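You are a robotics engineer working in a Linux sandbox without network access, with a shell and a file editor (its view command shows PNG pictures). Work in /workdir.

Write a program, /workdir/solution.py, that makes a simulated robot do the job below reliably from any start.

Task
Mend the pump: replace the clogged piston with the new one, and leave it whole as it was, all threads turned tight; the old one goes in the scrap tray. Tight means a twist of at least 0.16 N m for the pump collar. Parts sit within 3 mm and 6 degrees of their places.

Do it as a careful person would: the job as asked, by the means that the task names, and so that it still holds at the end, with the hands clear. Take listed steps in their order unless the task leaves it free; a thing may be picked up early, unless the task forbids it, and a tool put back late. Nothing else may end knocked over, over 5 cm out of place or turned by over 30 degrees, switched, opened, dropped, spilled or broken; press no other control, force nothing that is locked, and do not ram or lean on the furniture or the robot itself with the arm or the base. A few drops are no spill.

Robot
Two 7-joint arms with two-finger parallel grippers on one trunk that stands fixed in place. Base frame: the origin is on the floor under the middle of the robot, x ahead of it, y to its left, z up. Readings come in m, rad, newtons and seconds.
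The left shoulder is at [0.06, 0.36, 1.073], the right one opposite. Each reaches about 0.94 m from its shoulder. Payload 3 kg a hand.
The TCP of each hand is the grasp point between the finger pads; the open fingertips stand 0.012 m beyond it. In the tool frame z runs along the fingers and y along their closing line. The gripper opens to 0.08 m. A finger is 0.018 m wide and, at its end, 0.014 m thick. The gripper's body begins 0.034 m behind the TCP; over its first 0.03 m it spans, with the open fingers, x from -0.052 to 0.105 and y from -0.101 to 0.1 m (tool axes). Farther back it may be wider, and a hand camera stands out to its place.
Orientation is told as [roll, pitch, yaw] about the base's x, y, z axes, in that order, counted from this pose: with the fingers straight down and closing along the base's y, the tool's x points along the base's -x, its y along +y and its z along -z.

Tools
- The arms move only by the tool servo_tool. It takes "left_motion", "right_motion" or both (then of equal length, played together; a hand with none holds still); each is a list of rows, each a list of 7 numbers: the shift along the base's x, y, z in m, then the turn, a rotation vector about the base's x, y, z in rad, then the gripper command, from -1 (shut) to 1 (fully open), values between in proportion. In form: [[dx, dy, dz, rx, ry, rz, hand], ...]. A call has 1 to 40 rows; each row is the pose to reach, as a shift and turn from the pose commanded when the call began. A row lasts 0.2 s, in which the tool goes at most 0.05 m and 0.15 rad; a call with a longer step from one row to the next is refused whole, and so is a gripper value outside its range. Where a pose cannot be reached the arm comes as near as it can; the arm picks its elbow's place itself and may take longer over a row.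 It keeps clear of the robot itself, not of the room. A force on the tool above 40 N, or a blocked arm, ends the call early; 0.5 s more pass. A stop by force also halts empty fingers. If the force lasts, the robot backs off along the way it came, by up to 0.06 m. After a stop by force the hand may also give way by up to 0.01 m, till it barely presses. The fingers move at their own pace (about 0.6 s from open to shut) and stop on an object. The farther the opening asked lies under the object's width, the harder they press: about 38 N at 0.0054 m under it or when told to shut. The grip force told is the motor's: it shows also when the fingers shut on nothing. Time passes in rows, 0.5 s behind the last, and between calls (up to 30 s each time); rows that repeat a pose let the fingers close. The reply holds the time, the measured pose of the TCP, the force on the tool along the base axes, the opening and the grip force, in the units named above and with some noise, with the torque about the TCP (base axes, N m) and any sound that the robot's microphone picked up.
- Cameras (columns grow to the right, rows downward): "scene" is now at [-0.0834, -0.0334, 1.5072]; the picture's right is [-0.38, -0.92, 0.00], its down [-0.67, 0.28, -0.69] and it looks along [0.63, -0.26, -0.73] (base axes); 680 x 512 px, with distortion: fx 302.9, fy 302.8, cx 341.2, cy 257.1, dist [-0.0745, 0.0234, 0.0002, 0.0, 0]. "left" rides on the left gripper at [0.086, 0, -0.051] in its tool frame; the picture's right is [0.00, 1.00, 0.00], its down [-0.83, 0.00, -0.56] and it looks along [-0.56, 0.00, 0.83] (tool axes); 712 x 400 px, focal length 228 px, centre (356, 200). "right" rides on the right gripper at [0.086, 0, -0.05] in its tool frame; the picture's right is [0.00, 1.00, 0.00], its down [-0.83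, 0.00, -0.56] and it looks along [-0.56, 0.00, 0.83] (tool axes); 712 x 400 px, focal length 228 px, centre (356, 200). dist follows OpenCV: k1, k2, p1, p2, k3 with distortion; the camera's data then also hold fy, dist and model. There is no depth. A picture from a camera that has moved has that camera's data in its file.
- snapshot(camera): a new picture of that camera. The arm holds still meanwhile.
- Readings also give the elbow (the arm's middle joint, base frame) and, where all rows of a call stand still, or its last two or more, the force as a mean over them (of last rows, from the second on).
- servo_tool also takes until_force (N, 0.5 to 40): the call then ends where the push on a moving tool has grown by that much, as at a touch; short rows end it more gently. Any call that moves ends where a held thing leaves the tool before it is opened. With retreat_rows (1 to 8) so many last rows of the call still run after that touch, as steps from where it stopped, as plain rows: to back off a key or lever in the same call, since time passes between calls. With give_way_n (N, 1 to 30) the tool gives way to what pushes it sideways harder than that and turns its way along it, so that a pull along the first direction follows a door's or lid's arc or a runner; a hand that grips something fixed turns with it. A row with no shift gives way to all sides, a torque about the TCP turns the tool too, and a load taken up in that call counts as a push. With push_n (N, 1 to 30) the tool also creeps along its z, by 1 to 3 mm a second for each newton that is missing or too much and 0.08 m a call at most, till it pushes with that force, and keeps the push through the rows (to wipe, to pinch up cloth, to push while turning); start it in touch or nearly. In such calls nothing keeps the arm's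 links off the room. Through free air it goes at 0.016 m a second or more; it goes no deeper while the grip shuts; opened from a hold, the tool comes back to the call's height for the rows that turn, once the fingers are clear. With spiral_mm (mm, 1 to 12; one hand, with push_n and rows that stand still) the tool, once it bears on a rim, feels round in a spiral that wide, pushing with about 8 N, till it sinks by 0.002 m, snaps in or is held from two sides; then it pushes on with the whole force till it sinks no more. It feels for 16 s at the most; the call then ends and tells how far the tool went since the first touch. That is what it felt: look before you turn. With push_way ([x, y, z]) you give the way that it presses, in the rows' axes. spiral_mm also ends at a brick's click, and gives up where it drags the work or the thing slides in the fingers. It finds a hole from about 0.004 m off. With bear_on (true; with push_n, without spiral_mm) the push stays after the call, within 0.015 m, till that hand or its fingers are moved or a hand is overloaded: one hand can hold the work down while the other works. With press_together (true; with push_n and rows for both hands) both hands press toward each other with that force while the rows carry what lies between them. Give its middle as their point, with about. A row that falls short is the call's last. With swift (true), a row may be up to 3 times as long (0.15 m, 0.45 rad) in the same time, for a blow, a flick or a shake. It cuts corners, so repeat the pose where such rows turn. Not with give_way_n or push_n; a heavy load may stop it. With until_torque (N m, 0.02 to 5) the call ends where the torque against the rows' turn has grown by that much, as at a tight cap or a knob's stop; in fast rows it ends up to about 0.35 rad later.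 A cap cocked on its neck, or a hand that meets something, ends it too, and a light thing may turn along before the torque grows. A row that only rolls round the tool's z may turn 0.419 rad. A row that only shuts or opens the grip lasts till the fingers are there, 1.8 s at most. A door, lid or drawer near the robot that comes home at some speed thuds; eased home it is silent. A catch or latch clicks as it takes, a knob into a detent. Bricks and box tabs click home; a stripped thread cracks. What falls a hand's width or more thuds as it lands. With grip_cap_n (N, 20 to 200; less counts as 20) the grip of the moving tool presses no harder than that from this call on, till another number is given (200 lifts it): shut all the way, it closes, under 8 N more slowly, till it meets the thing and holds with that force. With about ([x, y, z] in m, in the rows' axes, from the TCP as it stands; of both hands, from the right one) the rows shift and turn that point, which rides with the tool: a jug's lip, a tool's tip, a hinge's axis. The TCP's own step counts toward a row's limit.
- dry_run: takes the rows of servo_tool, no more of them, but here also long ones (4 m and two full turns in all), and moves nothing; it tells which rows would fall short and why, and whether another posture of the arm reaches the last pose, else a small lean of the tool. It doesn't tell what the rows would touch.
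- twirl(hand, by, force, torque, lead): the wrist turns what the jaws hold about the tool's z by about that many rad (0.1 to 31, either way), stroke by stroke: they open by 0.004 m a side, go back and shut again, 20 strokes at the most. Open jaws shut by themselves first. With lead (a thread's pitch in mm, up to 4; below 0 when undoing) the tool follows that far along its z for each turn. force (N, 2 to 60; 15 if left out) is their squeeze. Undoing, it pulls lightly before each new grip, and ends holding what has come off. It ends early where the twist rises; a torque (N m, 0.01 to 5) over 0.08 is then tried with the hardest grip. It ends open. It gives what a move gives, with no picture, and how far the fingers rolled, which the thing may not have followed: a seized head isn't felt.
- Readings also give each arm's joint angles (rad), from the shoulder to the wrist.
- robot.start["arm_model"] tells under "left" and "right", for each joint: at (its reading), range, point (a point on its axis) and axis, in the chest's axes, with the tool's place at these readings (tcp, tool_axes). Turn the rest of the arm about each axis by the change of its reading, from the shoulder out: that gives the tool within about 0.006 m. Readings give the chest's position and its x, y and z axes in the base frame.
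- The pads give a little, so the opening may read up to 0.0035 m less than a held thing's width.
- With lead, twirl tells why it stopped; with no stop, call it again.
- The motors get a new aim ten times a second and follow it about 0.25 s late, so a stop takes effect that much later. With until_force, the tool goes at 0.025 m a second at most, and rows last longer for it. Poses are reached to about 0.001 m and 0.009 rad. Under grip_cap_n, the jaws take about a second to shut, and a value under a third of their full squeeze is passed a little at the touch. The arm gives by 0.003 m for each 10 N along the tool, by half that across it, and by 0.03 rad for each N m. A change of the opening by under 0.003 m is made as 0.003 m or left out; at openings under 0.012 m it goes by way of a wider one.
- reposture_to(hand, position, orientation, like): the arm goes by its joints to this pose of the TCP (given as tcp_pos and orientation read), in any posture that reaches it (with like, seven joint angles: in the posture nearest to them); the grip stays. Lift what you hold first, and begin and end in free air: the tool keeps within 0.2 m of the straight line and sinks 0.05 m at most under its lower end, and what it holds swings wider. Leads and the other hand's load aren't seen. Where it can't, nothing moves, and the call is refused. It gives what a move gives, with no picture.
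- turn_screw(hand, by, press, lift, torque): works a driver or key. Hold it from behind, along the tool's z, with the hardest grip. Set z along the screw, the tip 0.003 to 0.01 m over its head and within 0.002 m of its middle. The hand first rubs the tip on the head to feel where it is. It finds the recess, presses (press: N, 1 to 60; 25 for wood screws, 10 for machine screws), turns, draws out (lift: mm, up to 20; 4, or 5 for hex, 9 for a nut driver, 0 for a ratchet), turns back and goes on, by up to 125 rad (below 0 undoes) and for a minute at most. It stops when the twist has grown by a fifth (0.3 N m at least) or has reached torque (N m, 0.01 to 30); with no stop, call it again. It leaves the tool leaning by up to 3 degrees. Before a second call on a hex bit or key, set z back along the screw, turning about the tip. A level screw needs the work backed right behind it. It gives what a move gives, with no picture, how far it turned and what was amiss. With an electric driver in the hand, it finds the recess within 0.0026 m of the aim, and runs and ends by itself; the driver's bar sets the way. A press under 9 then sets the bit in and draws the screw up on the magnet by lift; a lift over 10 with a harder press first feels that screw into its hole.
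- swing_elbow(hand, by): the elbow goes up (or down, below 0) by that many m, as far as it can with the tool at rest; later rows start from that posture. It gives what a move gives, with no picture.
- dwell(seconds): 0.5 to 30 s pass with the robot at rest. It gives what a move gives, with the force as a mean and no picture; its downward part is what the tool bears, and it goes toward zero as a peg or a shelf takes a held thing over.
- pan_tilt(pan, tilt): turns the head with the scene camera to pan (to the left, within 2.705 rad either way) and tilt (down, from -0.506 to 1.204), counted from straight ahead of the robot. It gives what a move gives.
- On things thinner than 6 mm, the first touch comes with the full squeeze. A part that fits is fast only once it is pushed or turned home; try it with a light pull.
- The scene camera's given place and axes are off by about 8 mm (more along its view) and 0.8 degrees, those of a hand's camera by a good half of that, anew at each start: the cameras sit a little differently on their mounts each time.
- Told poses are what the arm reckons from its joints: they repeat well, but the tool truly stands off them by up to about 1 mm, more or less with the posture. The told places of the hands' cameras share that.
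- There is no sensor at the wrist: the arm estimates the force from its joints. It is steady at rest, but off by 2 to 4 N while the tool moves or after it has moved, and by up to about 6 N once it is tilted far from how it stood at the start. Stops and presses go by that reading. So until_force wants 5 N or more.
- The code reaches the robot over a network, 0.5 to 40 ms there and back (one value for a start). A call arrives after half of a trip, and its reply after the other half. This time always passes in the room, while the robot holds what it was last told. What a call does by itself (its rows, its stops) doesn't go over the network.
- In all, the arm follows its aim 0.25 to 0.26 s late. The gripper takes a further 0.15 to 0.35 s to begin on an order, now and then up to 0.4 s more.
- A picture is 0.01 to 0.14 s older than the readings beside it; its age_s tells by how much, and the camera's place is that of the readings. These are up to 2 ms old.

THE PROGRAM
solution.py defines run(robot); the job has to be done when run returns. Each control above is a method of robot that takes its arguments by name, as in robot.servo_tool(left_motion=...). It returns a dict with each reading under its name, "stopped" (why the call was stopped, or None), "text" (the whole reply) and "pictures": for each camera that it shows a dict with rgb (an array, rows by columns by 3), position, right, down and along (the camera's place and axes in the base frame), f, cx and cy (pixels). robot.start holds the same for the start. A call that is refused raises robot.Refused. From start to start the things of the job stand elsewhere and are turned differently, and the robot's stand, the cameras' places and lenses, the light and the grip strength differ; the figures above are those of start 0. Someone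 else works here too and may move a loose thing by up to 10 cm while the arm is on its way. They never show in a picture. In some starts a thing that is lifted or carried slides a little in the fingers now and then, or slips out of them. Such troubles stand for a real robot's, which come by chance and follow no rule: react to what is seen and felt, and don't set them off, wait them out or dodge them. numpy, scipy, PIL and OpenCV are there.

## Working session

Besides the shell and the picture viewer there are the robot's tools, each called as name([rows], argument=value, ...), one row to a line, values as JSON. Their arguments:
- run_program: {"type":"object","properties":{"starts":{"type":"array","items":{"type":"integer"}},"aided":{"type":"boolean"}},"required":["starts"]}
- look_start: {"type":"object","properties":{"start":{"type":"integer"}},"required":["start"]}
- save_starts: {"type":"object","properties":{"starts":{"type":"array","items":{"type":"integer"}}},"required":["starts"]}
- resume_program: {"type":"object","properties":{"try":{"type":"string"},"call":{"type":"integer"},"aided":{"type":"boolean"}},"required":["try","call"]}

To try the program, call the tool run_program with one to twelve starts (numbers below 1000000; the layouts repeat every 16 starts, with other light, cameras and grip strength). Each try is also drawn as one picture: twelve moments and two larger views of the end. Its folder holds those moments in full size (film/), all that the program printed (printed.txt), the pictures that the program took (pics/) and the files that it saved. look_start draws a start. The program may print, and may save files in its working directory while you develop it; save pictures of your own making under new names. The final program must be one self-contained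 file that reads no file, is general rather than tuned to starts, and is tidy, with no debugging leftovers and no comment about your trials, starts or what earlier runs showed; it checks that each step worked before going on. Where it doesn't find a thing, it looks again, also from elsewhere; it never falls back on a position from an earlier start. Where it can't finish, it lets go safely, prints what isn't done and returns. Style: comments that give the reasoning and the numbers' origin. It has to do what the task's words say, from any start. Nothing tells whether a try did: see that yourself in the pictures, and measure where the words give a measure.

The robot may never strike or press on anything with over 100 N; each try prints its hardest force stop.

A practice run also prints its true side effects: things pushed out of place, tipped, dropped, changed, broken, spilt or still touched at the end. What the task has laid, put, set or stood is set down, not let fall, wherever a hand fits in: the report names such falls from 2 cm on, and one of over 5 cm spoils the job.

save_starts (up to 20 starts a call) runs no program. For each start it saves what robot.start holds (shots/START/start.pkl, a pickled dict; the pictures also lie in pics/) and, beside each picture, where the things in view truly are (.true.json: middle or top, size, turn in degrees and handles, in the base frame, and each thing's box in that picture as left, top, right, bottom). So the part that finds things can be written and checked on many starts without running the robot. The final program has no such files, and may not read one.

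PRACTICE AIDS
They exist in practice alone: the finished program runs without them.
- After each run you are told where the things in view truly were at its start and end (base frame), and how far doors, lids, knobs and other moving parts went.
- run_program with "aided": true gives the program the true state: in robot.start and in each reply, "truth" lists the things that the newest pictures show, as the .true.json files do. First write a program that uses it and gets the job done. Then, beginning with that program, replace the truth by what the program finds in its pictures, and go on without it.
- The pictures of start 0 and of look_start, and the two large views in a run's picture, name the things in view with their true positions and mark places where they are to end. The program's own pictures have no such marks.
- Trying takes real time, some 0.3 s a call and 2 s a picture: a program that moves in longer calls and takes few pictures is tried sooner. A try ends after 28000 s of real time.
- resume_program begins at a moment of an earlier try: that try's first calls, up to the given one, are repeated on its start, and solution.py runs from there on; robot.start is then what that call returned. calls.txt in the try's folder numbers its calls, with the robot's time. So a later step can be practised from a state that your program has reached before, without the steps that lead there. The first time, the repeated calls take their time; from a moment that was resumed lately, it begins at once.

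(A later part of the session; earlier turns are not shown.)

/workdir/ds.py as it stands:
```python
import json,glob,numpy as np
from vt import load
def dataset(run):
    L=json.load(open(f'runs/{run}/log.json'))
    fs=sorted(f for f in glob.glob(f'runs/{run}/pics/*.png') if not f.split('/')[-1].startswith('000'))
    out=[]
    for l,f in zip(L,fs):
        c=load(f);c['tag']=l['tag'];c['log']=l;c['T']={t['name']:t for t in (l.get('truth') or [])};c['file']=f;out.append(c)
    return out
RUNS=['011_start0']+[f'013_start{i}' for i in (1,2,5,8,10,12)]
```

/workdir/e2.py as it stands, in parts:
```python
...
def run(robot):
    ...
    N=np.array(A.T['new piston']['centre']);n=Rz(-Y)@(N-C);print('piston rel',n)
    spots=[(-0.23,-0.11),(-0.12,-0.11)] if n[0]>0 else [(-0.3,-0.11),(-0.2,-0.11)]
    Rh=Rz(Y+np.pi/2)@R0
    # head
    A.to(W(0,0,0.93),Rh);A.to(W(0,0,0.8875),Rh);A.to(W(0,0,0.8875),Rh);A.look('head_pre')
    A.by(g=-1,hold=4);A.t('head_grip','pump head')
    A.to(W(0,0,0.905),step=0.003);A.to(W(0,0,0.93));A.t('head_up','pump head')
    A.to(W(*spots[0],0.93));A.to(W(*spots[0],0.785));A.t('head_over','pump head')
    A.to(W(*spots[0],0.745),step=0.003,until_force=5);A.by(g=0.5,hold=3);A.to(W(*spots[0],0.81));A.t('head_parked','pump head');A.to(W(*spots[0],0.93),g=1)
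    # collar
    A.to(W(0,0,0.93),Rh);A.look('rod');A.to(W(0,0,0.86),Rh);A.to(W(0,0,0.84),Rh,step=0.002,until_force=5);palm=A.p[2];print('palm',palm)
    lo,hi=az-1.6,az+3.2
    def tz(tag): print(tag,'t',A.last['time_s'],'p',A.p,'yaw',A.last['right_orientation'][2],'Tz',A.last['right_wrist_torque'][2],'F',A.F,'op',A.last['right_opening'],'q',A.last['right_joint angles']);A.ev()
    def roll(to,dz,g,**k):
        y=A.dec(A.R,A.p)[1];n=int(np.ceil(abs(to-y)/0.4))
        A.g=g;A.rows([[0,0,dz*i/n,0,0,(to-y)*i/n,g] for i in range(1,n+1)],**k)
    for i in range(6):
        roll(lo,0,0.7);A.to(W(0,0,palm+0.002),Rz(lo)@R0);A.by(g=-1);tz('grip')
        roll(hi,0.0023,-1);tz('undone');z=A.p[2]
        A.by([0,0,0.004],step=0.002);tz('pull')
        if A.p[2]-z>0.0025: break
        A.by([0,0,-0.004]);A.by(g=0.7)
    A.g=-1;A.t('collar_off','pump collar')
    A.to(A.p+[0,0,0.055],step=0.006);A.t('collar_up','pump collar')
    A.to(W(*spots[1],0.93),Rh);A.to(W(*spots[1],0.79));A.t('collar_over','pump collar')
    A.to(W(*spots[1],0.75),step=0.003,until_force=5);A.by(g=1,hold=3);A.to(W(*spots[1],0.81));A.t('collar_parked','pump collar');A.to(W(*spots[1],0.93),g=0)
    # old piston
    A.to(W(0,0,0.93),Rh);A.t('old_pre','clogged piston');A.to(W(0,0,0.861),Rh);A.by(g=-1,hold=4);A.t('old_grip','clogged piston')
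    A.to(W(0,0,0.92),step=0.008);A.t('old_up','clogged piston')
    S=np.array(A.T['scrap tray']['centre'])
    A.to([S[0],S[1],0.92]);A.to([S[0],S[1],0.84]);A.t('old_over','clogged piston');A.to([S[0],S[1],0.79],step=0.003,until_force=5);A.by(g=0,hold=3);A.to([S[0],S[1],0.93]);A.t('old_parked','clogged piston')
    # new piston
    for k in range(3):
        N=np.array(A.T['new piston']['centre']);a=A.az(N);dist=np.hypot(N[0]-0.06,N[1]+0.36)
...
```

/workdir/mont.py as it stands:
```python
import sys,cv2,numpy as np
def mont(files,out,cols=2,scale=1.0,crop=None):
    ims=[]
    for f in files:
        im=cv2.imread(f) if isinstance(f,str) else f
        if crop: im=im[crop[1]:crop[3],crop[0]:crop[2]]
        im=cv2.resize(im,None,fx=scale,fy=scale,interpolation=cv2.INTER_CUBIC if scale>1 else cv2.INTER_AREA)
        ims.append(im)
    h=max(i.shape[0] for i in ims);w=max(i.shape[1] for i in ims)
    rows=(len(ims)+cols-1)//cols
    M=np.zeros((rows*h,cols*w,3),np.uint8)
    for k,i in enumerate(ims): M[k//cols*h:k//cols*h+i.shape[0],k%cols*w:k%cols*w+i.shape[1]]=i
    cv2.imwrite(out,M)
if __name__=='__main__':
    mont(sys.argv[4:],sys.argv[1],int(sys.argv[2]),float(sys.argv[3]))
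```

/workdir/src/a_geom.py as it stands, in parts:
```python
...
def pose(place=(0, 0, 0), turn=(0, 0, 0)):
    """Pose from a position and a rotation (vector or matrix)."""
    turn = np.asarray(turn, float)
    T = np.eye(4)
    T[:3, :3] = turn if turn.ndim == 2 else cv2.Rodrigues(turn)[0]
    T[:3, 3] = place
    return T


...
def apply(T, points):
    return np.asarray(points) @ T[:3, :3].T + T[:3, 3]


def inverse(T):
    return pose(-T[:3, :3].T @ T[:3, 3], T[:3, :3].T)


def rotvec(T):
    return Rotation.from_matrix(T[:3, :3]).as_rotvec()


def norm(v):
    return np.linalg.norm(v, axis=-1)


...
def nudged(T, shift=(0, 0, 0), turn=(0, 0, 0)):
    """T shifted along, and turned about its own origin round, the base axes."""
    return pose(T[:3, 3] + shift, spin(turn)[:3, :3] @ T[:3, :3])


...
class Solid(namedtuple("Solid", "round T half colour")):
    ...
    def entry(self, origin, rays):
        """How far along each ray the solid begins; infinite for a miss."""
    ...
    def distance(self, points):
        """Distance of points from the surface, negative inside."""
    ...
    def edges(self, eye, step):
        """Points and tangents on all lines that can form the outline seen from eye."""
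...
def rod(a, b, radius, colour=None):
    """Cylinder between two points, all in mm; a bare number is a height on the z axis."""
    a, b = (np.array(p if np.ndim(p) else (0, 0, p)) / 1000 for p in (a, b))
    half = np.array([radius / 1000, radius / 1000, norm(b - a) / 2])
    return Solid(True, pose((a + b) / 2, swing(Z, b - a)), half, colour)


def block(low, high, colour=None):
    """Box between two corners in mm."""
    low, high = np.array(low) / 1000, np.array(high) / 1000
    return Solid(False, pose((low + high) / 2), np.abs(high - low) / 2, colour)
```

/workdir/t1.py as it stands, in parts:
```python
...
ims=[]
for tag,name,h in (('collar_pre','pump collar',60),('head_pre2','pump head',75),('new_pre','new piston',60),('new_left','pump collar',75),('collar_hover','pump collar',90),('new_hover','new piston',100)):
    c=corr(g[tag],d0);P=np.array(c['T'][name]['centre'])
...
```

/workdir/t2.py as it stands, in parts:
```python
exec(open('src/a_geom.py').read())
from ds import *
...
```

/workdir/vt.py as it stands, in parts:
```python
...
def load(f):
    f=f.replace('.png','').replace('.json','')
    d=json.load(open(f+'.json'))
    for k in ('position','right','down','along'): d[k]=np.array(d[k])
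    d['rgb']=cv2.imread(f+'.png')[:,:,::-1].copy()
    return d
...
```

```bash
cd /workdir; cat > src/b_vision.py <<'E'


# ----------------------------------------------------------------------------
# Seeing. Things are found by their colours and then measured by laying the
# outline of their model on the edges in the pictures.
# ----------------------------------------------------------------------------
# Middle and spread of each paint as (log red/green, log blue/green, log
# brightness), after the camera's colour cast and gain have been taken out.
COLOURS = {
    "table": ((0.13, 0.17, -0.05), (0.19, 0.10, 0.55)),
    "navy": ((-0.23, 0.22, -0.85), (0.12, 0.12, 0.50)),
    "blue": ((-0.50, 0.50, -0.55), (0.22, 0.22, 0.70)),
    "pink": ((0.62, 0.33, -0.30), (0.30, 0.16, 0.80)),
    "maroon": ((0.42, 0.12, -0.50), (0.24, 0.12, 0.80)),
    "red": ((1.15, -0.02, -0.80), (0.45, 0.16, 0.80)),
    "brass": ((0.22, -0.50, -0.20), (0.14, 0.25, 0.70)),
    "dark": ((0.00, 0.03, -1.20), (0.14, 0.14, 0.55)),
    "white": ((0.01, -0.02, 0.00), (0.08, 0.08, 0.60)),
}
# Brightness and two colour differences: white on lilac differs mainly in the latter.
CONTRAST = np.array([[0.3, 0.5, 0.2], [1.5, -1.5, 0], [0, -1.5, 1.5]], np.float32)


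class View:
    """One picture with its camera. blinds are the robot's own parts in front of it."""

    def __init__(self, picture, grey, mount=np.eye(4), blinds=()):
        rgb, self.f = np.asarray(picture["rgb"], np.uint8), picture["f"]
        self.middle = np.array([picture["cx"], picture["cy"]], float)
        if "dist" in picture:
            told = np.array([[self.f, 0, picture["cx"]], [0, picture.get("fy", self.f), picture["cy"]], [0, 0, 1]])
            square = told.copy()
            square[1, 1] = self.f
            rgb = cv2.undistort(rgb, told, np.array(picture["dist"], float), None, square)
        self.size = np.array(rgb.shape[1::-1])
        self.logs = np.log(cv2.GaussianBlur(rgb.astype(np.float32), (0, 0), 0.7) + 8)
        self.sharp = rgb.astype(np.float32) @ CONTRAST.T
        axes = np.array([picture[k] for k in ("right", "down", "along")], float).T
        self.told = pose(picture["position"], Rotation.from_matrix(axes).as_matrix())
        self.T, self.grey, self.blinds, self.shades = self.told @ mount, grey, list(blinds), {}

    @property
    def eye(self):
        return self.T[:3, 3]

    def project(self, points):
        q = apply(inverse(self.T), points)
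        return self.middle + self.f * q[..., :2] / np.maximum(q[..., 2:], 1e-4)

    def rays(self, pixels):
        return np.column_stack([(pixels - self.middle) / self.f, np.ones(len(pixels))]) @ self.T[:3, :3].T

    def inside(self, pixels):
        # The hand's own body fills the last dozen rows of its camera.
        return ((pixels > 2) & (pixels < self.size - (3, 14))).all(-1)

    def shows(self, points):
        """Which points are in the picture and not behind a finger."""
        flat = points.reshape(-1, 3)
        seen = self.inside(self.project(flat))
        for solid in self.blinds:
            seen &= solid.entry(self.eye, flat - self.eye) > 1
        return seen.reshape(points.shape[:-1])

    def shade(self, colour):
        """For each pixel, from 0 to 1, how well it matches a paint."""
        if colour not in self.shades:
            r, g, b = np.moveaxis(self.logs - np.float32(self.grey), -1, 0)
            off = sum(((f - m) / s) ** 2 for f, m, s in zip((r - g, b - g, (r + g + b) / 3), *COLOURS[colour]))
            self.shades[colour] = (1 / (1 + off ** 3)).astype(np.float32)
        return self.shades[colour]

    def read(self, image, points):
        """An image's values at the pixels that points fall on."""
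        u, v = np.moveaxis(np.clip(self.project(points) + 0.5, 0, self.size - 1).astype(int), -1, 0)
        return image[v, u]


class Thing:
    """A rigid thing: solids in its own frame, and its pose T once that is known."""

    def __init__(self, name, solids, T=None):
        self.name, self.solids, self.T = name, solids, T

    def placed(self, T=None):
        return [s.placed(self.T if T is None else T) for s in self.solids]


def outline(view, solids, others):
    """The visible outline of solids: points, pixels, outward normals and paints."""
    points, pixels, normals, owner = [], [], [], []
    for k, solid in enumerate(solids):
        step = 4 * norm(solid.T[:3, 3] - view.eye) / view.f  # a sample every 4 pixels
        P, tangent = solid.edges(view.eye, step)
        uv = view.project(P)
        along = (view.project(P + 0.01 * step * tangent) - uv) * 100
        keep = view.inside(uv) & (norm(along) > 1) & (solid.colour is not None)
        n = along[keep, ::-1] * (1, -1) / norm(along[keep])[:, None]
        n *= np.sign(((uv[keep] - view.project(solid.T[:3, 3])) * n).sum(1))[:, None]
        points.append(P[keep]), pixels.append(uv[keep]), normals.append(n), owner.append(np.full(len(n), k))
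    points, pixels, normals, owner = map(np.concatenate, (points, pixels, normals, owner))
    # A line counts where the ray just inside it meets its own solid first and
    # the ray just outside meets another paint.
    everything = solids + others + view.blinds
    paints = np.array([str(s.colour) for s in everything] + [""])
    rays = view.rays(np.vstack([pixels - normals, pixels + 2 * normals]))
    depth = np.array([s.entry(view.eye, rays) for s in everything] + [np.full(len(rays), 1e9)])
    inner, outer = depth.argmin(0).reshape(2, -1)
    keep = (inner == owner) & (paints[outer] != paints[owner])
    return points[keep], pixels[keep], normals[keep], paints[owner[keep]]


def find_edges(view, pixels, normals, paints, reach):
    """Offset (pixels, outward) and clarity of the best edge across each outline point."""
    steps = np.arange(-reach - 3, reach + 3.1, 0.5)
    grid = (pixels[:, None] + steps[:, None] * normals[:, None]).astype(np.float32)
    side = np.float32(normals[:, None, ::-1] * (1.2, -1.2))

    def profile(image):
        return sum(cv2.remap(image, grid + k * side, None, cv2.INTER_LINEAR) for k in (-1, 0, 1)) / 3

    colours, match = profile(view.sharp), np.zeros(grid.shape[:2])
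    for paint in set(paints):
        match[paints == paint] = profile(view.shade(paint))[paints == paint]
    slope = norm(colours[:, 2:] - colours[:, :-2])[:, 3:-3]
    within, beyond = match[:, :-8], match[:, 8:]
    # An edge is a peak of the slope with the right paint within it, and best none beyond.
    clarity = np.minimum(slope / 12, 1) * within * (1.25 - beyond) / 1.25
    peak = (slope[:, 1:-1] >= slope[:, :-2]) & (slope[:, 1:-1] > slope[:, 2:])
    offsets = steps[5:-5]
    merit = peak * clarity[:, 1:-1] * np.sqrt(slope[:, 1:-1]) / (1 + (offsets / reach) ** 2)
    i, k = np.arange(len(pixels)), merit.argmax(1)
    a, b, c = slope[i, k], slope[i, k + 1], slope[i, k + 2]
    fine = np.clip((c - a) / np.maximum(2 * (2 * b - a - c), 1e-6), -0.5, 0.5)
    return offsets[k] + 0.5 * fine, clarity[i, k + 1] * peak[i, k]


def freedom(shift, turn, axes=np.eye(4)):
    """How far a pose may be off (one sigma), along and about the given axes."""
    return np.kron(np.eye(2), axes[:3, :3]) * np.r_[np.ones(3) * shift, np.ones(3) * turn]


def fit(free, views, others=(), reaches=(8, 5, 3, 2), mount=None):
    """Move things till their outlines lie on the edges in all views.

    free maps each thing to its freedom. With mount (the camera's freedom on the
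    hand) that is solved for too and left in the views. Returns for each thing
    the share of its outline that lies on an edge.
    """
    things, first, eye = list(free), [t.T for t in free], [v.T for v in views]
    x = np.zeros(6 * len(things) + 6)
    for reach in reaches:
        rows, offsets, weights, owner = [np.zeros((0, len(x)))], [[]], [[]], [[]]
        for view in views:
            for k, thing in enumerate(things):
                rest = [s for t in things if t is not thing for s in t.placed()] + list(others)
                P, uv, n, paints = outline(view, thing.placed(), rest)
                if not len(P):
                    continue
                offset, clarity = find_edges(view, uv, n, paints, reach)
                # m: pixels across the edge for each m that the point moves.
                q = apply(inverse(view.T), P)
                m = np.column_stack([n, -(n * q[:, :2]).sum(1) / q[:, 2]]) * view.f / q[:, 2:]
                J = np.zeros((len(P), len(x)))
                if mount is not None:
                    J[:, -6:] = -np.hstack([m, np.cross(q, m)]) @ mount
                m = m @ view.T[:3, :3].T
                J[:, 6 * k:6 * k + 6] = np.hstack([m, np.cross(P - thing.T[:3, 3], m)]) @ free[thing]
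                rows.append(J), offsets.append(offset), weights.append(clarity), owner.append(np.full(len(P), k))
        J, offset, clarity, owner = map(np.concatenate, (rows, offsets, weights, owner))
        step, left = np.zeros(len(x)), offset
        for scale in np.geomspace(reach, max(reach / 4, 0.7), 5):
            w = clarity / (1 + (left / scale) ** 2) ** 2  # stray edges lose their say
            step = np.linalg.solve((J.T * w) @ J + np.eye(len(x)), (J.T * w) @ offset - x)
            left = offset - J @ step
        x += step
        for k, thing in enumerate(things):
            thing.T = nudged(first[k], *(free[thing] @ x[6 * k:6 * k + 6]).reshape(2, 3))
        if mount is not None:
            for view, T in zip(views, eye):
                view.T = T @ pose(*(mount @ x[-6:]).reshape(2, 3))
    good = (clarity > 0.25) & (np.abs(left) < 1.2)
    return [good[owner == k].sum() / max((owner == k).sum(), 15) for k in range(len(things))]
E
cat > dv.py <<'E'
exec(open('src/a_geom.py').read());exec(open('src/b_vision.py').read())
from ds import *
from mont import mont
np.set_printoptions(precision=2,suppress=True,linewidth=220)
R0=np.diag([-1.,1,-1])
def toolT(l): return pose(l['tcp'],Rotation.from_euler('xyz',l['ori']).as_matrix()@R0)
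def draw(view,rgb,things,centre,half=80,s=4,others=(),extra=(),gamma=0.8):
    u,v=view.project(np.array(centre)) if len(centre)==3 else centre
    hx,hy=(half,half) if np.isscalar(half) else half
    u0,v0=int(u-hx),int(v-hy)
    M=np.array([[s,0,-s*u0+(s-1)/2],[0,s,-s*v0+(s-1)/2]],float)
    im=cv2.warpAffine((255*(rgb[:,:,::-1]/255.)**gamma).astype(np.uint8),M,(int(2*hx*s),int(2*hy*s)),flags=cv2.INTER_CUBIC)
    def dots(uv,col):
        for p in uv@M[:,:2].T+M[:,2]:
            if np.abs(p).max()<1e4: cv2.circle(im,(int(p[0]*16),int(p[1]*16)),20,col,-1,cv2.LINE_AA,4)
    for t in things:
        rest=[x for o in things if o is not t for x in o.placed()]+list(others)
        P,uv,n,pa=outline(view,t.placed(),rest)
        if not len(P): continue
        off,cl=find_edges(view,uv,n,pa,2);g=(cl>0.25)&(np.abs(off)<1.2)
        dots(uv[g],(0,255,0));dots(uv[~g],(0,0,255))
    for x in extra: dots(view.project(x.edges(view.eye,0.002)[0]),(0,255,255))
    return im
E
cat > t3.py <<'E'
exec(open('dv.py').read())
def fingers(op):
    out=[];h=op*500
    for s in (-1,1):
        out+=[block((-10,s*h,-9),(10,s*(h+17),13),'dark'),rod((0,s*(h+15),-2),(0,s*(h+40),-45),14,'white')]
    return out
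for r in RUNS:
    D=dataset(r);o=[]
    for c in D[1:8]:
        L=np.log(c['rgb']+8.);p=np.median(np.r_[L[335:375,165:200].reshape(-1,3),L[335:375,512:547].reshape(-1,3)],0);o.append([p[0]-p[1],p[2]-p[1],p.mean(),np.percentile(L.mean(2),75)])
    print(r,np.median(o,0),np.std(o,0))
ims=[]
for c in dataset('013_start1'):
    if c['tag'] in ('head_pre','head_up','old_up','collar_hover'):
        v=View(c,0);T=toolT(c['log']);ims.append(draw(v,c['rgb'],[],(356,300),(230,100),2,extra=[s.placed(T) for s in fingers(c['log']['op'])]))
mont(ims,'v/a.png',2)
E
python3 t3.py; python3 -c "
import numpy as np
for t in ([164,143,166],[146,128,146],[166,149,181],[134,126,159],[196,167,190],[157,146,174],[159,145,178]):
    p=np.log(np.array(t)+8.);print(np.round([p[0]-p[1],p[2]-p[1],p.mean()],2))"
```

```text
011_start0 [ 0.02 -0.03  4.78  5.11] [0.01 0.01 0.04 0.04]
013_start1 [-0.02 -0.06  4.65  5.03] [0.02 0.02 0.1  0.02]
013_start2 [-0.03  0.01  4.94  5.22] [0.02 0.01 0.06 0.02]
013_start5 [-0.08  0.04  4.69  4.99] [0.02 0.01 0.12 0.04]
013_start8 [ 0.03 -0.06  5.    5.24] [0.02 0.01 0.1  0.04]
013_start10 [-0.06 -0.01  4.78  5.14] [0.02 0.01 0.05 0.05]
013_start12 [-0.04  0.03  5.01  5.19] [0.01 0.01 0.15 0.04]
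[0.13 0.14 5.11]
[0.12 0.12 5.  ]
[0.1  0.19 5.15]
[0.06 0.22 4.99]
[0.15 0.12 5.26]
[0.07 0.17 5.12]
[0.09 0.2  5.12]
```

View /workdir/v/a.png

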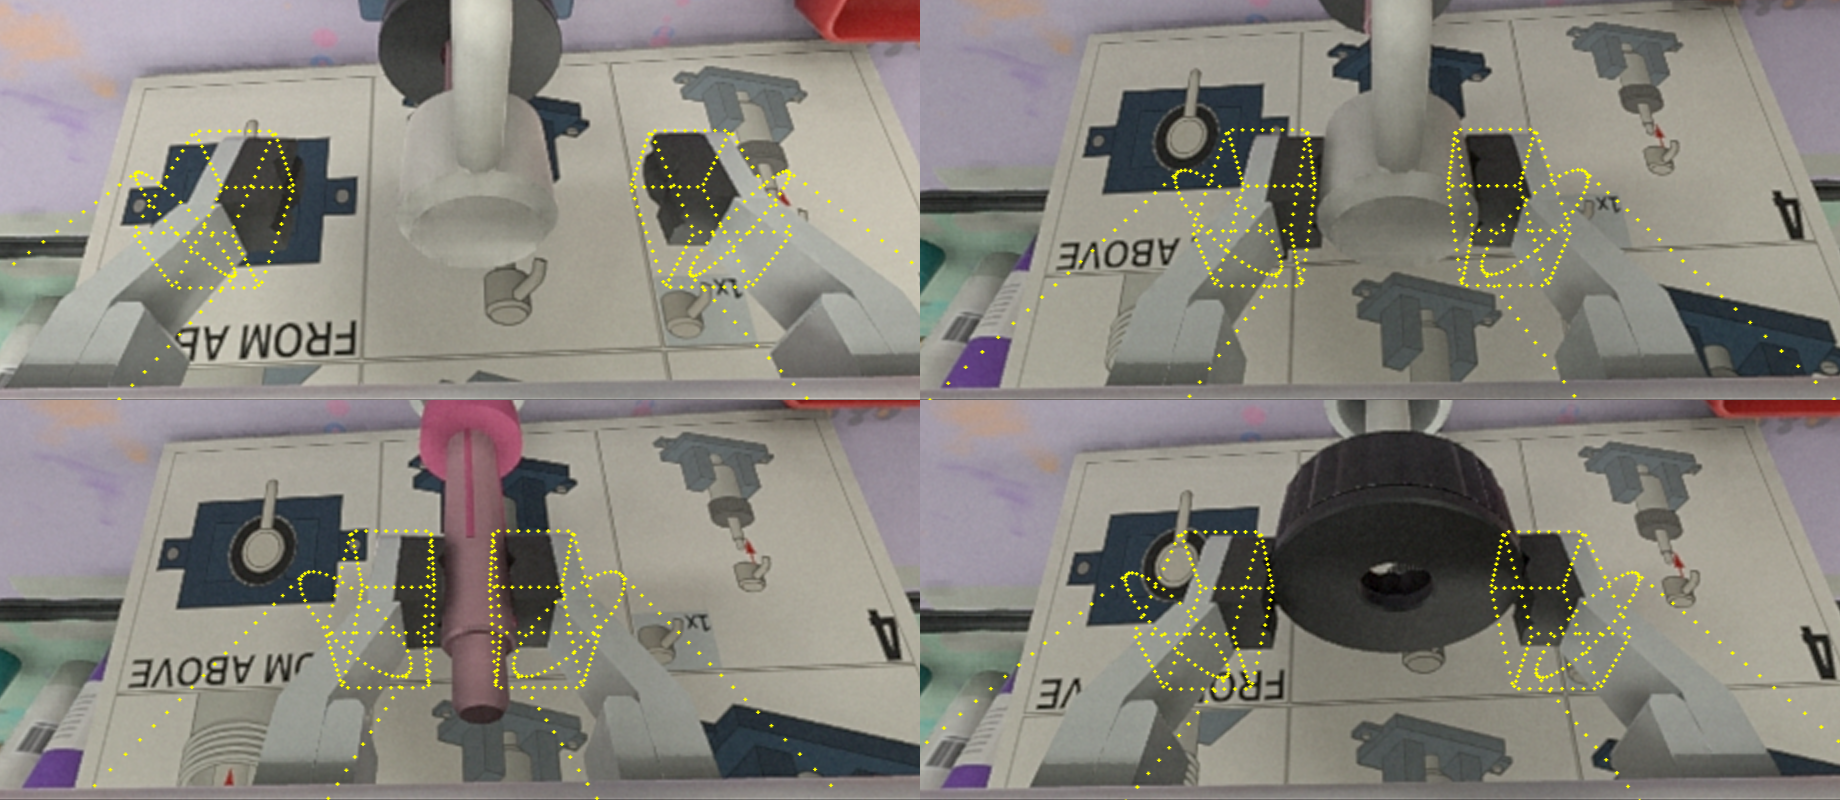

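```bash
cd /workdir; python3 - <<'E'
import re
s=open('src/b_vision.py').read()
a=s.index('COLOURS = {');b=s.index('}',a)+1
s=s[:a]+'''COLOURS = {
    "table": ((0.15, 0.19, -0.05), (0.19, 0.10, 0.55)),
    "navy": ((-0.21, 0.24, -0.85), (0.12, 0.12, 0.50)),
    "blue": ((-0.48, 0.52, -0.55), (0.22, 0.22, 0.70)),
    "pink": ((0.62, 0.33, -0.30), (0.30, 0.16, 0.80)),
    "maroon": ((0.42, 0.12, -0.50), (0.24, 0.12, 0.80)),
    "red": ((1.15, 0.00, -0.80), (0.45, 0.16, 0.80)),
    "brass": ((0.22, -0.50, -0.20), (0.14, 0.25, 0.70)),
    "dark": ((0.02, 0.05, -1.20), (0.14, 0.14, 0.55)),
    "white": ((0.02, 0.00, 0.00), (0.08, 0.08, 0.60)),
}'''+s[b:]
a=s.index('        if "dist" in picture:');b=s.index('        self.size =')
s=s[:a]+s[b:]
open('src/b_vision.py','w').write(s)
E
cat >> dv.py <<'E'
def fingers_(op):
    out=[];h=op*500
    for s in (-1,1):
        out+=[block((-9,s*h,-3),(9,s*(h+15),12),'dark'),rod((0,s*(h+14),-3),(0,s*(h+31),-40),10,'white')]
    return out
def grey_of(cs):
    o=[]
    for c in cs:
        L=np.log(c['rgb']+8.);p=np.median(np.r_[L[335:375,165:200].reshape(-1,3),L[335:375,512:547].reshape(-1,3)],0);o.append(p-p.mean()+np.percentile(L.mean(2),75))
    return np.median(o,0)
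def mkview(c,grey,mount=np.eye(4)):
    T=toolT(c['log']);v=View(c,grey,mount,[s.placed(T) for s in fingers_(c['log']['op'])]);v.c=c;v.tool=T;return v
E
cat > t4.py <<'E'
exec(open('dv.py').read())
import pickle,time
def piston(f,r): return [rod(0,12,15,f),rod(12,74,7,r),rod(74,85,5,r)]
HEAD=[rod(0,21,16,'white'),rod(21,24,13,'white'),rod((10,0,15),(48,0,15),4.5,'white'),rod((47,0,15),(54,0,6),4.2,'white')]
COLLAR=[rod(0,20,27,'dark')]
HOLD=[block((-60,-40,0),(60,40,12),'navy'),block((-84,-12,0),(84,12,3),'navy'),block((20,-20,12),(42,20,60),'navy'),block((-42,-20,12),(-20,20,60),'navy'),rod(12,100,21,'white')]
TRAY=[block((-85,-60,0),(85,60,30),'red')]
ims=[]
for r in RUNS:
    D=dataset(r);T0={}
    for c in D[:8]: T0.update(c['T'])
    g=grey_of(D[1:8]);V=[mkview(c,g) for c in D[1:8]]
    C=np.array(T0['pump collar']['centre']);C[2]=0.74;P=pose(C,Z*np.radians(T0['pump collar']['yaw']))
    N=np.array(T0['new piston']['centre']);N[2]=0.74
    pump=Thing('pump',HOLD+[s.placed(pose((0,0,0.084))) for s in COLLAR]+[s.placed(pose((0,0,0.132),-Z*np.pi/2)) for s in HEAD]+[rod(104,132,7,'maroon')],P)
    tray=Thing('tray',TRAY,P@pose((-0.26,0,0)));new=Thing('new',piston('blue','white'),pose(N))
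    F=freedom((.01,.01,.0003),(0,0,.05))
    t=time.time()
    q=fit({pump:F,tray:F,new:freedom((.01,.01,.0003),0)},V,reaches=(12,8,5,3,2),mount=freedom(.004,.008))
    M=inverse(V[0].told)@V[0].T
    print(r,np.array(q),'pump',(pump.T[:3,3]-C)*1000,np.degrees(rotvec(pump.T)[2]),'new',(new.T[:3,3]-N)*1000,'mount',M[:3,3]*1000,rotvec(M)*1000,time.time()-t)
    if r=='013_start1':
        for v in V[1:]: ims.append(draw(v,v.c['rgb'],[pump,tray,new],C+[0,0,0.07],100,3))
mont(ims,'v/a.png',3)
print(pickle.load(open('d0.pkl','rb'))*1000)
E
python3 t4.py
```

```text
011_start0 [0.73 0.58 0.57] pump [ 0.02 -0.9   0.45] -0.18077719441168788 new [ 0.8  -2.   -0.01] mount [ 2.42 -0.06  5.19] [-2.58  2.41 -2.88] 0.4701066017150879
013_start1 [0.76 0.61 0.65] pump [ 0.46 -2.15  0.46] -0.109183468807898 new [ 0.21 -2.21 -0.02] mount [-4.08 -0.15 -5.36] [-5.42  9.13  9.69] 0.44701266288757324
013_start2 [0.76 0.72 0.67] pump [ 2.23 -0.12  0.27] -45.14831596742254 new [ 4.57 -2.27  0.02] mount [-0.55 -3.33  3.63] [-1.78  6.04  0.07] 0.44212794303894043
013_start5 [0.74 0.63 0.64] pump [-0.56 -1.01  0.3 ] -0.20731797049797931 new [-1.41 -1.97  0.06] mount [-1.54 -0.07  5.27] [-2.83  5.37  1.95] 0.4538397789001465
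013_start8 [0.75 0.68 0.62] pump [1.28 0.1  0.45] -0.2020652814445444 new [ 1.47 -0.06  0.02] mount [ 0.64  0.35 10.94] [ 4.52 -1.37  0.49] 0.46984386444091797
013_start10 [0.68 0.59 0.58] pump [ 0.79 -0.66  0.36] -45.24874701581592 new [-0.18 -1.16  0.06] mount [ 0.54 -2.22 -0.71] [-1.48  5.31  6.32] 0.43897366523742676
013_start12 [0.78 0.59 0.71] pump [-0.74 -0.95  0.35] -0.19057407418996108 new [ 0.3  -2.03 -0.02] mount [ -3.51   6.22 -14.85] [-4.95 -0.3   3.78] 0.4528639316558838
[ 2.87  2.02  5.03  3.2   0.32 -6.13]
```

View /workdir/v/a.png

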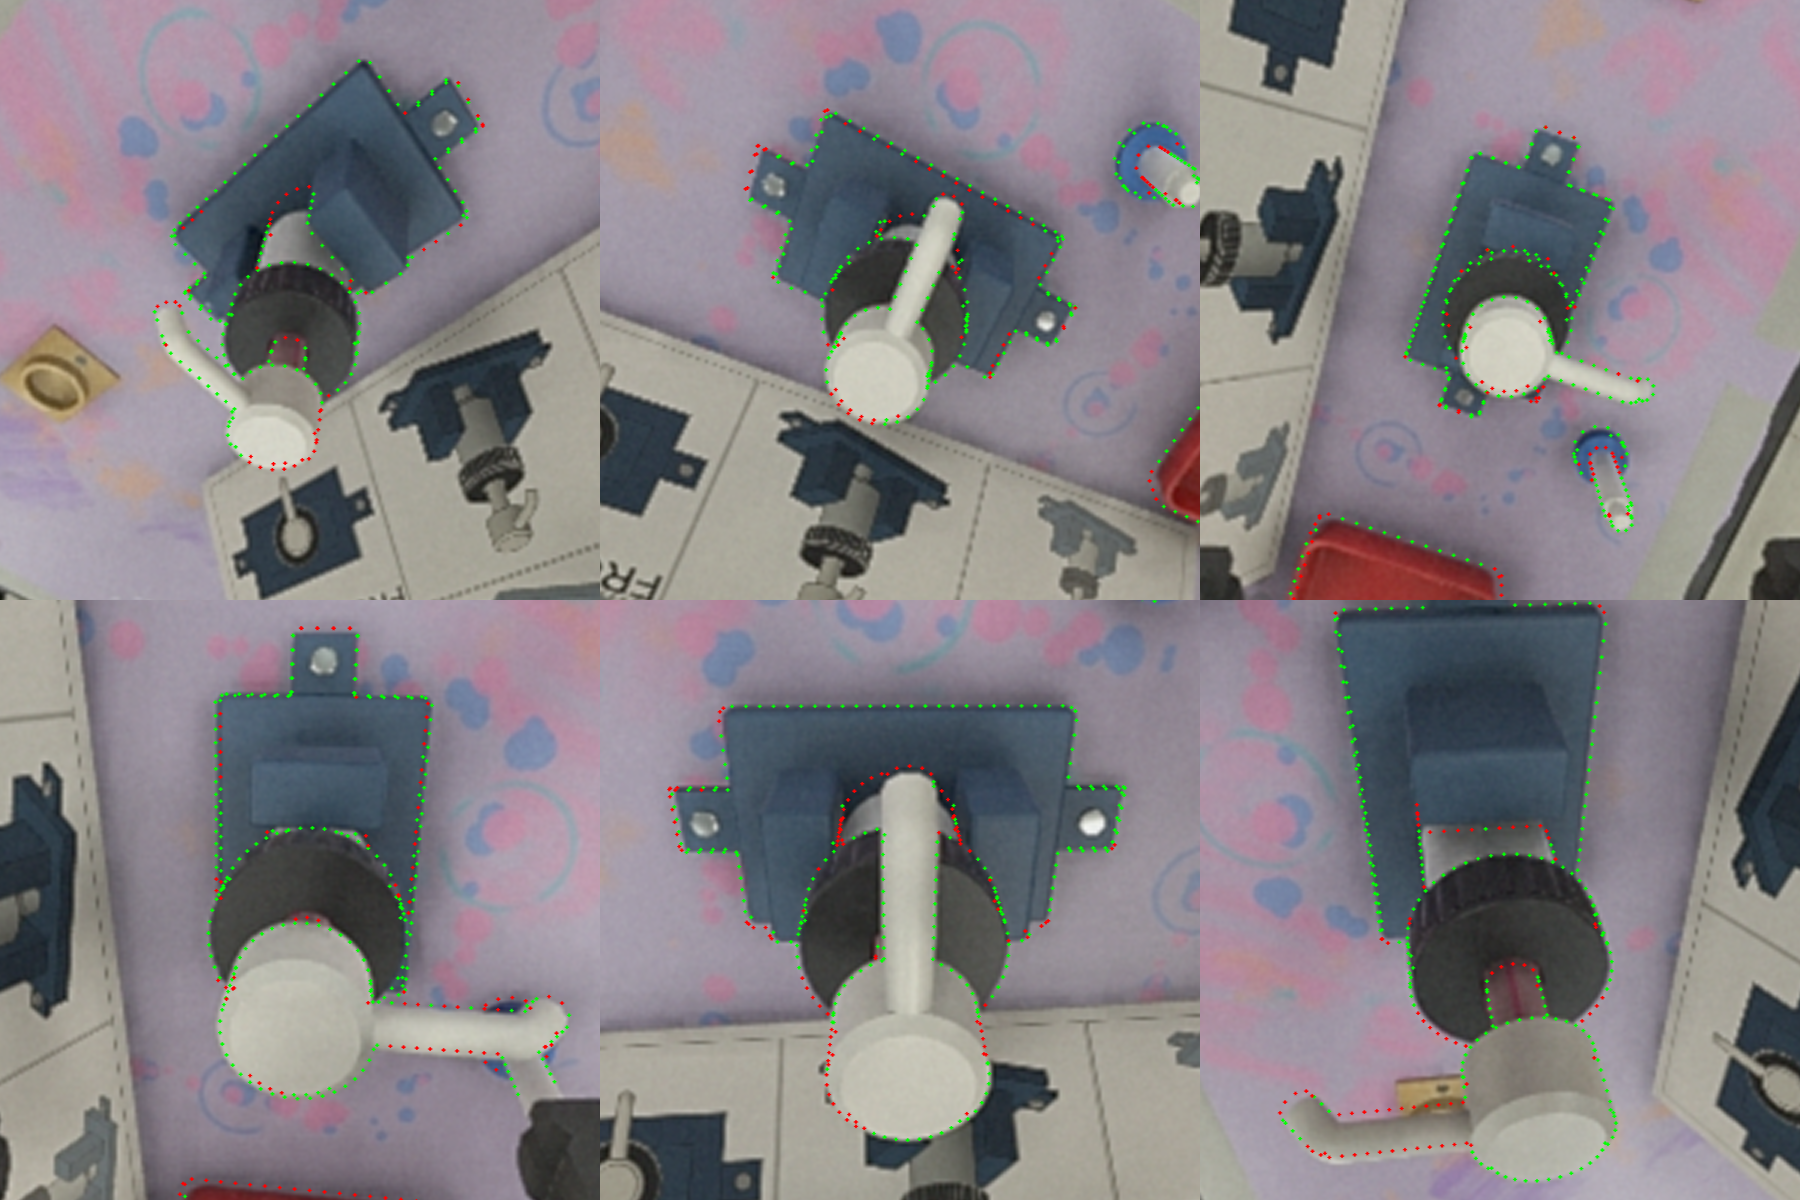

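```bash
cd /workdir; cat > t5.py <<'E'
exec(open('dv.py').read())
import pickle,time
from scipy.optimize import least_squares
from scipy.sparse import lil_matrix
S=dict(px=60,py=40,pz=12,tx=83,ty=12,tz=3,j0=21,j1=42,jy=20,jz=60,b0=22,br=21,b1=100,thr=22,th0=88,cr=27,cr2=26.5,cz=84,hr=16,hh=21,hr2=13,hz=132,sz=15,sr=4.5,s1=47,s2=54,sz2=6,fr=15,fh=12,rr=7,rh=74,tr=5,trx=85,try_=60,trz=30,tbx=80,tby=55)
K=list(S)
def models(S):
    globals().update(S)
    pis=lambda f,r:[rod(0,fh,fr,f),rod(fh,rh,rr,r),rod(rh,85,tr,r)]
    return dict(head=[rod(0,hh,hr,'white'),rod(hh,24,hr2,'white'),rod((10,0,sz),(s1,0,sz),sr,'white'),rod((s1-1,0,sz),(s2,0,sz2),sr,'white')],
     collar=[rod(0,17,cr2,'dark'),rod(17,20,cr,'dark')],
     hold=[block((-px,-py,0),(px,py,pz),'navy'),block((-tx,-ty,0),(tx,ty,tz),'navy'),block((j0,-jy,pz),(j1,jy,jz),'navy'),block((-j1,-jy,pz),(-j0,jy,jz),'navy'),rod(b0,th0,br,'white'),rod(th0,b1,thr,'white')],
     tray=[block((-tbx,-tby,0),(tbx,tby,10),'red'),block((-trx,-try_,22),(trx,try_,trz),'red'),block((-trx+4,-try_+4,10),(trx-4,try_-4,22),'red')],new=pis('blue','white'),old=pis('pink','maroon'))
RR=[]
for r in RUNS:
    D=dataset(r);T0={}
    for c in D[:8]: T0.update(c['T'])
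    g=grey_of(D[1:8]);C=np.array(T0['pump collar']['centre']);C[2]=0.74;P=pose(C,Z*np.radians(T0['pump collar']['yaw']))
    N=np.array(T0['new piston']['centre']);N[2]=0.74
    G={c['tag']:c for c in D}
    XY=freedom((.01,.01,.0001),(0,0,.05));XY0=freedom((.01,.01,.0001),0)
    I={'hold':['hold',P,XY],'tray':['tray',P@pose((-.26,0,0)),XY],'new':['new',pose(N),XY0],'collar':['collar',P@pose((0,0,.084)),freedom((.0005,.0005,.002),0)],'head':['head',P@pose((0,0,.132),-Z*np.pi/2),freedom((.0005,.0005,.002),(0,0,.05))],'old':['old',P@pose((0,0,.058)),freedom((.0005,.0005,.002),0)],'old2':['old',P@pose((0,0,.058)),freedom((.001,.001,.002),(.02,.02,0))]}
    sc=[(c,['hold','tray','new','collar','head','old']) for c in D[1:8]]+[(G['rod'],['hold','new','collar','old']),(G['old_pre'],['hold','new','old2'])]
    if r not in ('013_start5','013_start12'):
        t=G['collar_pre']['T']['pump collar'];I['collar2']=['collar',pose([*t['centre'][:2],.74]),XY0]
        t=G['head_pre2']['T']['pump head'];y=np.radians(t['yaw'])-np.pi/2;I['head2']=['head',pose([*t['centre'][:2],.74],Z*y)@pose((-.02,0,0)),XY]
        sc+=[(G['collar_pre'],['collar2']),(G['collar_parked'],['collar2']),(G['head_pre2'],['head2']),(G['head_parked'],['head2']),(G['new_pre'],['new']),(G['new_far'],['new','hold'])]
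    RR.append(dict(r=r,I=I,sc=[(mkview(c,g),n) for c,n in sc],x={k:np.zeros(6) for k in list(I)+['mount']},C=C,N=N))
MF=freedom(.01,.01)
def poses(R,x): return {k:nudged(v[1],*(v[2]@x[k]).reshape(2,3)) for k,v in R['I'].items()}
for it,reach in enumerate((12,8,5,3,3,2,2)):
    M=models(S);s0=np.array([S[k] for k in K],float);H=np.eye(len(K))/(0.01 if it<2 else 2.0)**2;b=np.zeros(len(K));blocks=[];tot=[]
    Ms=[models({**S,k:S[k]+0.1}) for k in K]
    for R in RR:
        keys=list(R['x']);Ps=poses(R,R['x']);mt=pose(*(MF@R['x']['mount']).reshape(2,3));JJ=[];oo=[];ww=[]
        for v,names in R['sc']:
            v.T=v.told@mt
            for nm in names:
                kind=R['I'][nm][0];sol=[s.placed(Ps[nm]) for s in M[kind]];rest=[s.placed(Ps[o]) for o in names if o!=nm for s in M[R['I'][o][0]]]
                Pp,uv,n,pa=outline(v,sol,rest)
                if not len(Pp): continue
                off,cl=find_edges(v,uv,n,pa,reach);q=apply(inverse(v.T),Pp)
                m=np.column_stack([n,-(n*q[:,:2]).sum(1)/q[:,2]])*v.f/q[:,2:];J=np.zeros((len(Pp),len(K)+6*len(keys)))
                J[:,-6:]=-np.hstack([m,np.cross(q,m)])@MF;m=m@v.T[:3,:3].T;k=len(K)+6*keys.index(nm)
                J[:,k:k+6]=np.hstack([m,np.cross(Pp-Ps[nm][:3,3],m)])@R['I'][nm][2]
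                dist=np.array([np.abs(s.distance(Pp))+1e-3*np.abs(np.sort(np.abs(np.abs(apply(inverse(s.T),Pp))-s.half),1)[:,1 if not s.round else 0]) for s in sol]);own=dist.argmin(0)
                for si,s in enumerate(sol):
                    w=own==si;loc=apply(inverse(s.T),Pp[w])/s.half
                    for j in range(len(K)):
                        s2_=Ms[j][kind][si].placed(Ps[nm]);J[w,j]=((apply(s2_.T,loc*s2_.half)-Pp[w])*m[w]).sum(1)/0.1
                JJ.append(J);oo.append(off);ww.append(cl/(1+(off/max(reach/2.5,0.9))**2)**2);tot.append(np.abs(off[cl>.25]))
        J=np.vstack(JJ);o=np.concatenate(oo);w=np.concatenate(ww);A=(J.T*w)@J;g=(J.T*w)@o;n=len(K);x=np.concatenate([R['x'][k] for k in keys])
        Dd=A[n:,n:]+np.eye(len(x));gd=g[n:]-x;H+=A[:n,:n]-A[:n,n:]@np.linalg.solve(Dd,A[n:,:n]);b+=g[:n]-A[:n,n:]@np.linalg.solve(Dd,gd);blocks.append((R,keys,Dd,gd,A[n:,:n],x))
    ds_=np.linalg.solve(H,b)
    for k,d in zip(K,ds_): S[k]+=d
    for R,keys,Dd,gd,B,x in blocks:
        x=x+np.linalg.solve(Dd,gd-B@ds_)
        for i,k in enumerate(keys): R['x'][k]=x[6*i:6*i+6]
    print(it,np.median(np.concatenate(tot)))
print({k:round(v,1) for k,v in S.items()})
for R in RR:
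    Ps=poses(R,R['x']);print(R['r'],'mount',(MF@R['x']['mount'])*1000,{k:np.round((Ps[k][:3,3]-R['I'][k][1][:3,3])*1000,1).tolist() for k in Ps if k!='tray'})
R=RR[1];M=models(S);Ps=poses(R,R['x']);ims=[]
for v,names in [R['sc'][i] for i in (4,6,8,9,11,13)]:
    ims.append(draw(v,v.c['rgb'],[Thing(n,M[R['I'][n][0]],Ps[n]) for n in names],Ps[names[0]][:3,3]+[0,0,0.08 if names[0]=='hold' else 0.02],100,3))
mont(ims,'v/a.png',3)
E
time python3 t5.py
```

```text
0 2.4038816690444946
1 0.6653223037719727
2 0.5006977446610108
3 0.38995878398418427
4 0.370482861995697
5 0.35816849768161774
6 0.35217078030109406
{'px': np.float64(60.9), 'py': np.float64(40.6), 'pz': np.float64(5.0), 'tx': np.float64(82.7), 'ty': np.float64(12.4), 'tz': np.float64(0.7), 'j0': np.float64(21.0), 'j1': np.float64(41.6), 'jy': np.float64(20.4), 'jz': np.float64(59.0), 'b0': np.float64(31.8), 'br': np.float64(20.4), 'b1': np.float64(96.5), 'thr': np.float64(22.2), 'th0': np.float64(87.3), 'cr': np.float64(26.7), 'cr2': np.float64(26.3), 'cz': np.float64(84.0), 'hr': np.float64(16.1), 'hh': np.float64(20.8), 'hr2': np.float64(13.6), 'hz': np.float64(132.0), 'sz': np.float64(17.1), 'sr': np.float64(4.5), 's1': np.float64(46.9), 's2': np.float64(52.2), 'sz2': np.float64(8.1), 'fr': np.float64(15.1), 'fh': np.float64(15.0), 'rr': np.float64(7.2), 'rh': np.float64(73.0), 'tr': np.float64(4.9), 'trx': np.float64(87.9), 'try_': np.float64(61.4), 'trz': np.float64(24.2), 'tbx': np.float64(83.8), 'tby': np.float64(54.8)}
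011_start0 mount [ 1.97  0.58  6.53  2.14  4.81 -7.56] {'hold': [0.0, -0.8, 0.1], 'new': [1.3, -0.9, 0.0], 'collar': [0.1, -0.9, -1.2], 'head': [0.1, -1.0, -0.1], 'old': [-0.3, -0.9, -1.6], 'old2': [-0.7, -0.7, -1.0], 'collar2': [0.3, -2.4, -0.0], 'head2': [0.2, -0.8, -0.0]}
013_start1 mount [-3.52  0.91 -4.45 -0.52  6.55 10.76] {'hold': [0.4, -1.8, 0.1], 'new': [0.2, -1.8, -0.0], 'collar': [0.2, -2.0, -0.6], 'head': [0.4, -2.0, 0.5], 'old': [0.2, -1.3, -1.5], 'old2': [-0.1, -0.8, -0.6], 'collar2': [0.1, -2.3, -0.0], 'head2': [0.6, -1.7, -0.0]}
013_start2 mount [-0.25 -1.37  5.14  6.89  4.86 -1.57] {'hold': [2.6, 0.1, 0.1], 'new': [2.3, -0.3, -0.0], 'collar': [1.9, -0.1, -0.5], 'head': [1.9, -0.2, 0.5], 'old': [1.1, -0.3, -0.5], 'old2': [0.5, -1.0, -0.4], 'collar2': [1.7, 0.2, -0.0], 'head2': [2.4, 0.2, -0.0]}
013_start5 mount [-1.91  0.38  6.85  1.53  6.92 -1.08] {'hold': [-0.6, -1.0, 0.0], 'new': [-1.0, -1.8, -0.0], 'collar': [-0.5, -0.8, -1.5], 'head': [-0.3, -0.8, -0.6], 'old': [-0.4, -0.8, -1.7], 'old2': [-0.9, -0.9, -1.0]}
013_start8 mount [ 0.83  1.12 11.93  8.1  -1.94 -1.83] {'hold': [1.3, 0.3, 0.2], 'new': [1.1, 0.5, -0.0], 'collar': [1.0, 0.0, -0.5], 'head': [1.1, 0.1, 0.3], 'old': [0.7, -0.0, -1.4], 'old2': [0.7, -0.5, -0.2], 'collar2': [1.4, -1.2, -0.1], 'head2': [1.6, -0.5, -0.0]}
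013_start10 mount [ 0.4  -0.72  0.55  5.5   5.75  3.5 ] {'hold': [1.0, -0.5, 0.1], 'new': [-0.1, -0.5, -0.0], 'collar': [0.8, -0.7, -1.1], 'head': [0.8, -0.8, 0.1], 'old': [0.4, -0.8, -0.6], 'old2': [-0.1, -0.5, 0.2], 'collar2': [-0.5, -0.9, -0.0], 'head2': [0.9, -0.9, -0.0]}
013_start12 mount [ -3.61   6.82 -13.45  -0.61   0.47  -0.78] {'hold': [-0.7, -0.8, 0.1], 'new': [0.6, -1.4, -0.0], 'collar': [-0.8, -0.8, -1.2], 'head': [-0.6, -0.8, -0.2], 'old': [-0.8, -0.7, -0.8], 'old2': [-0.8, -0.6, -0.6]}
real	0m16.830s
user	0m21.103s
sys	0m0.975s
```

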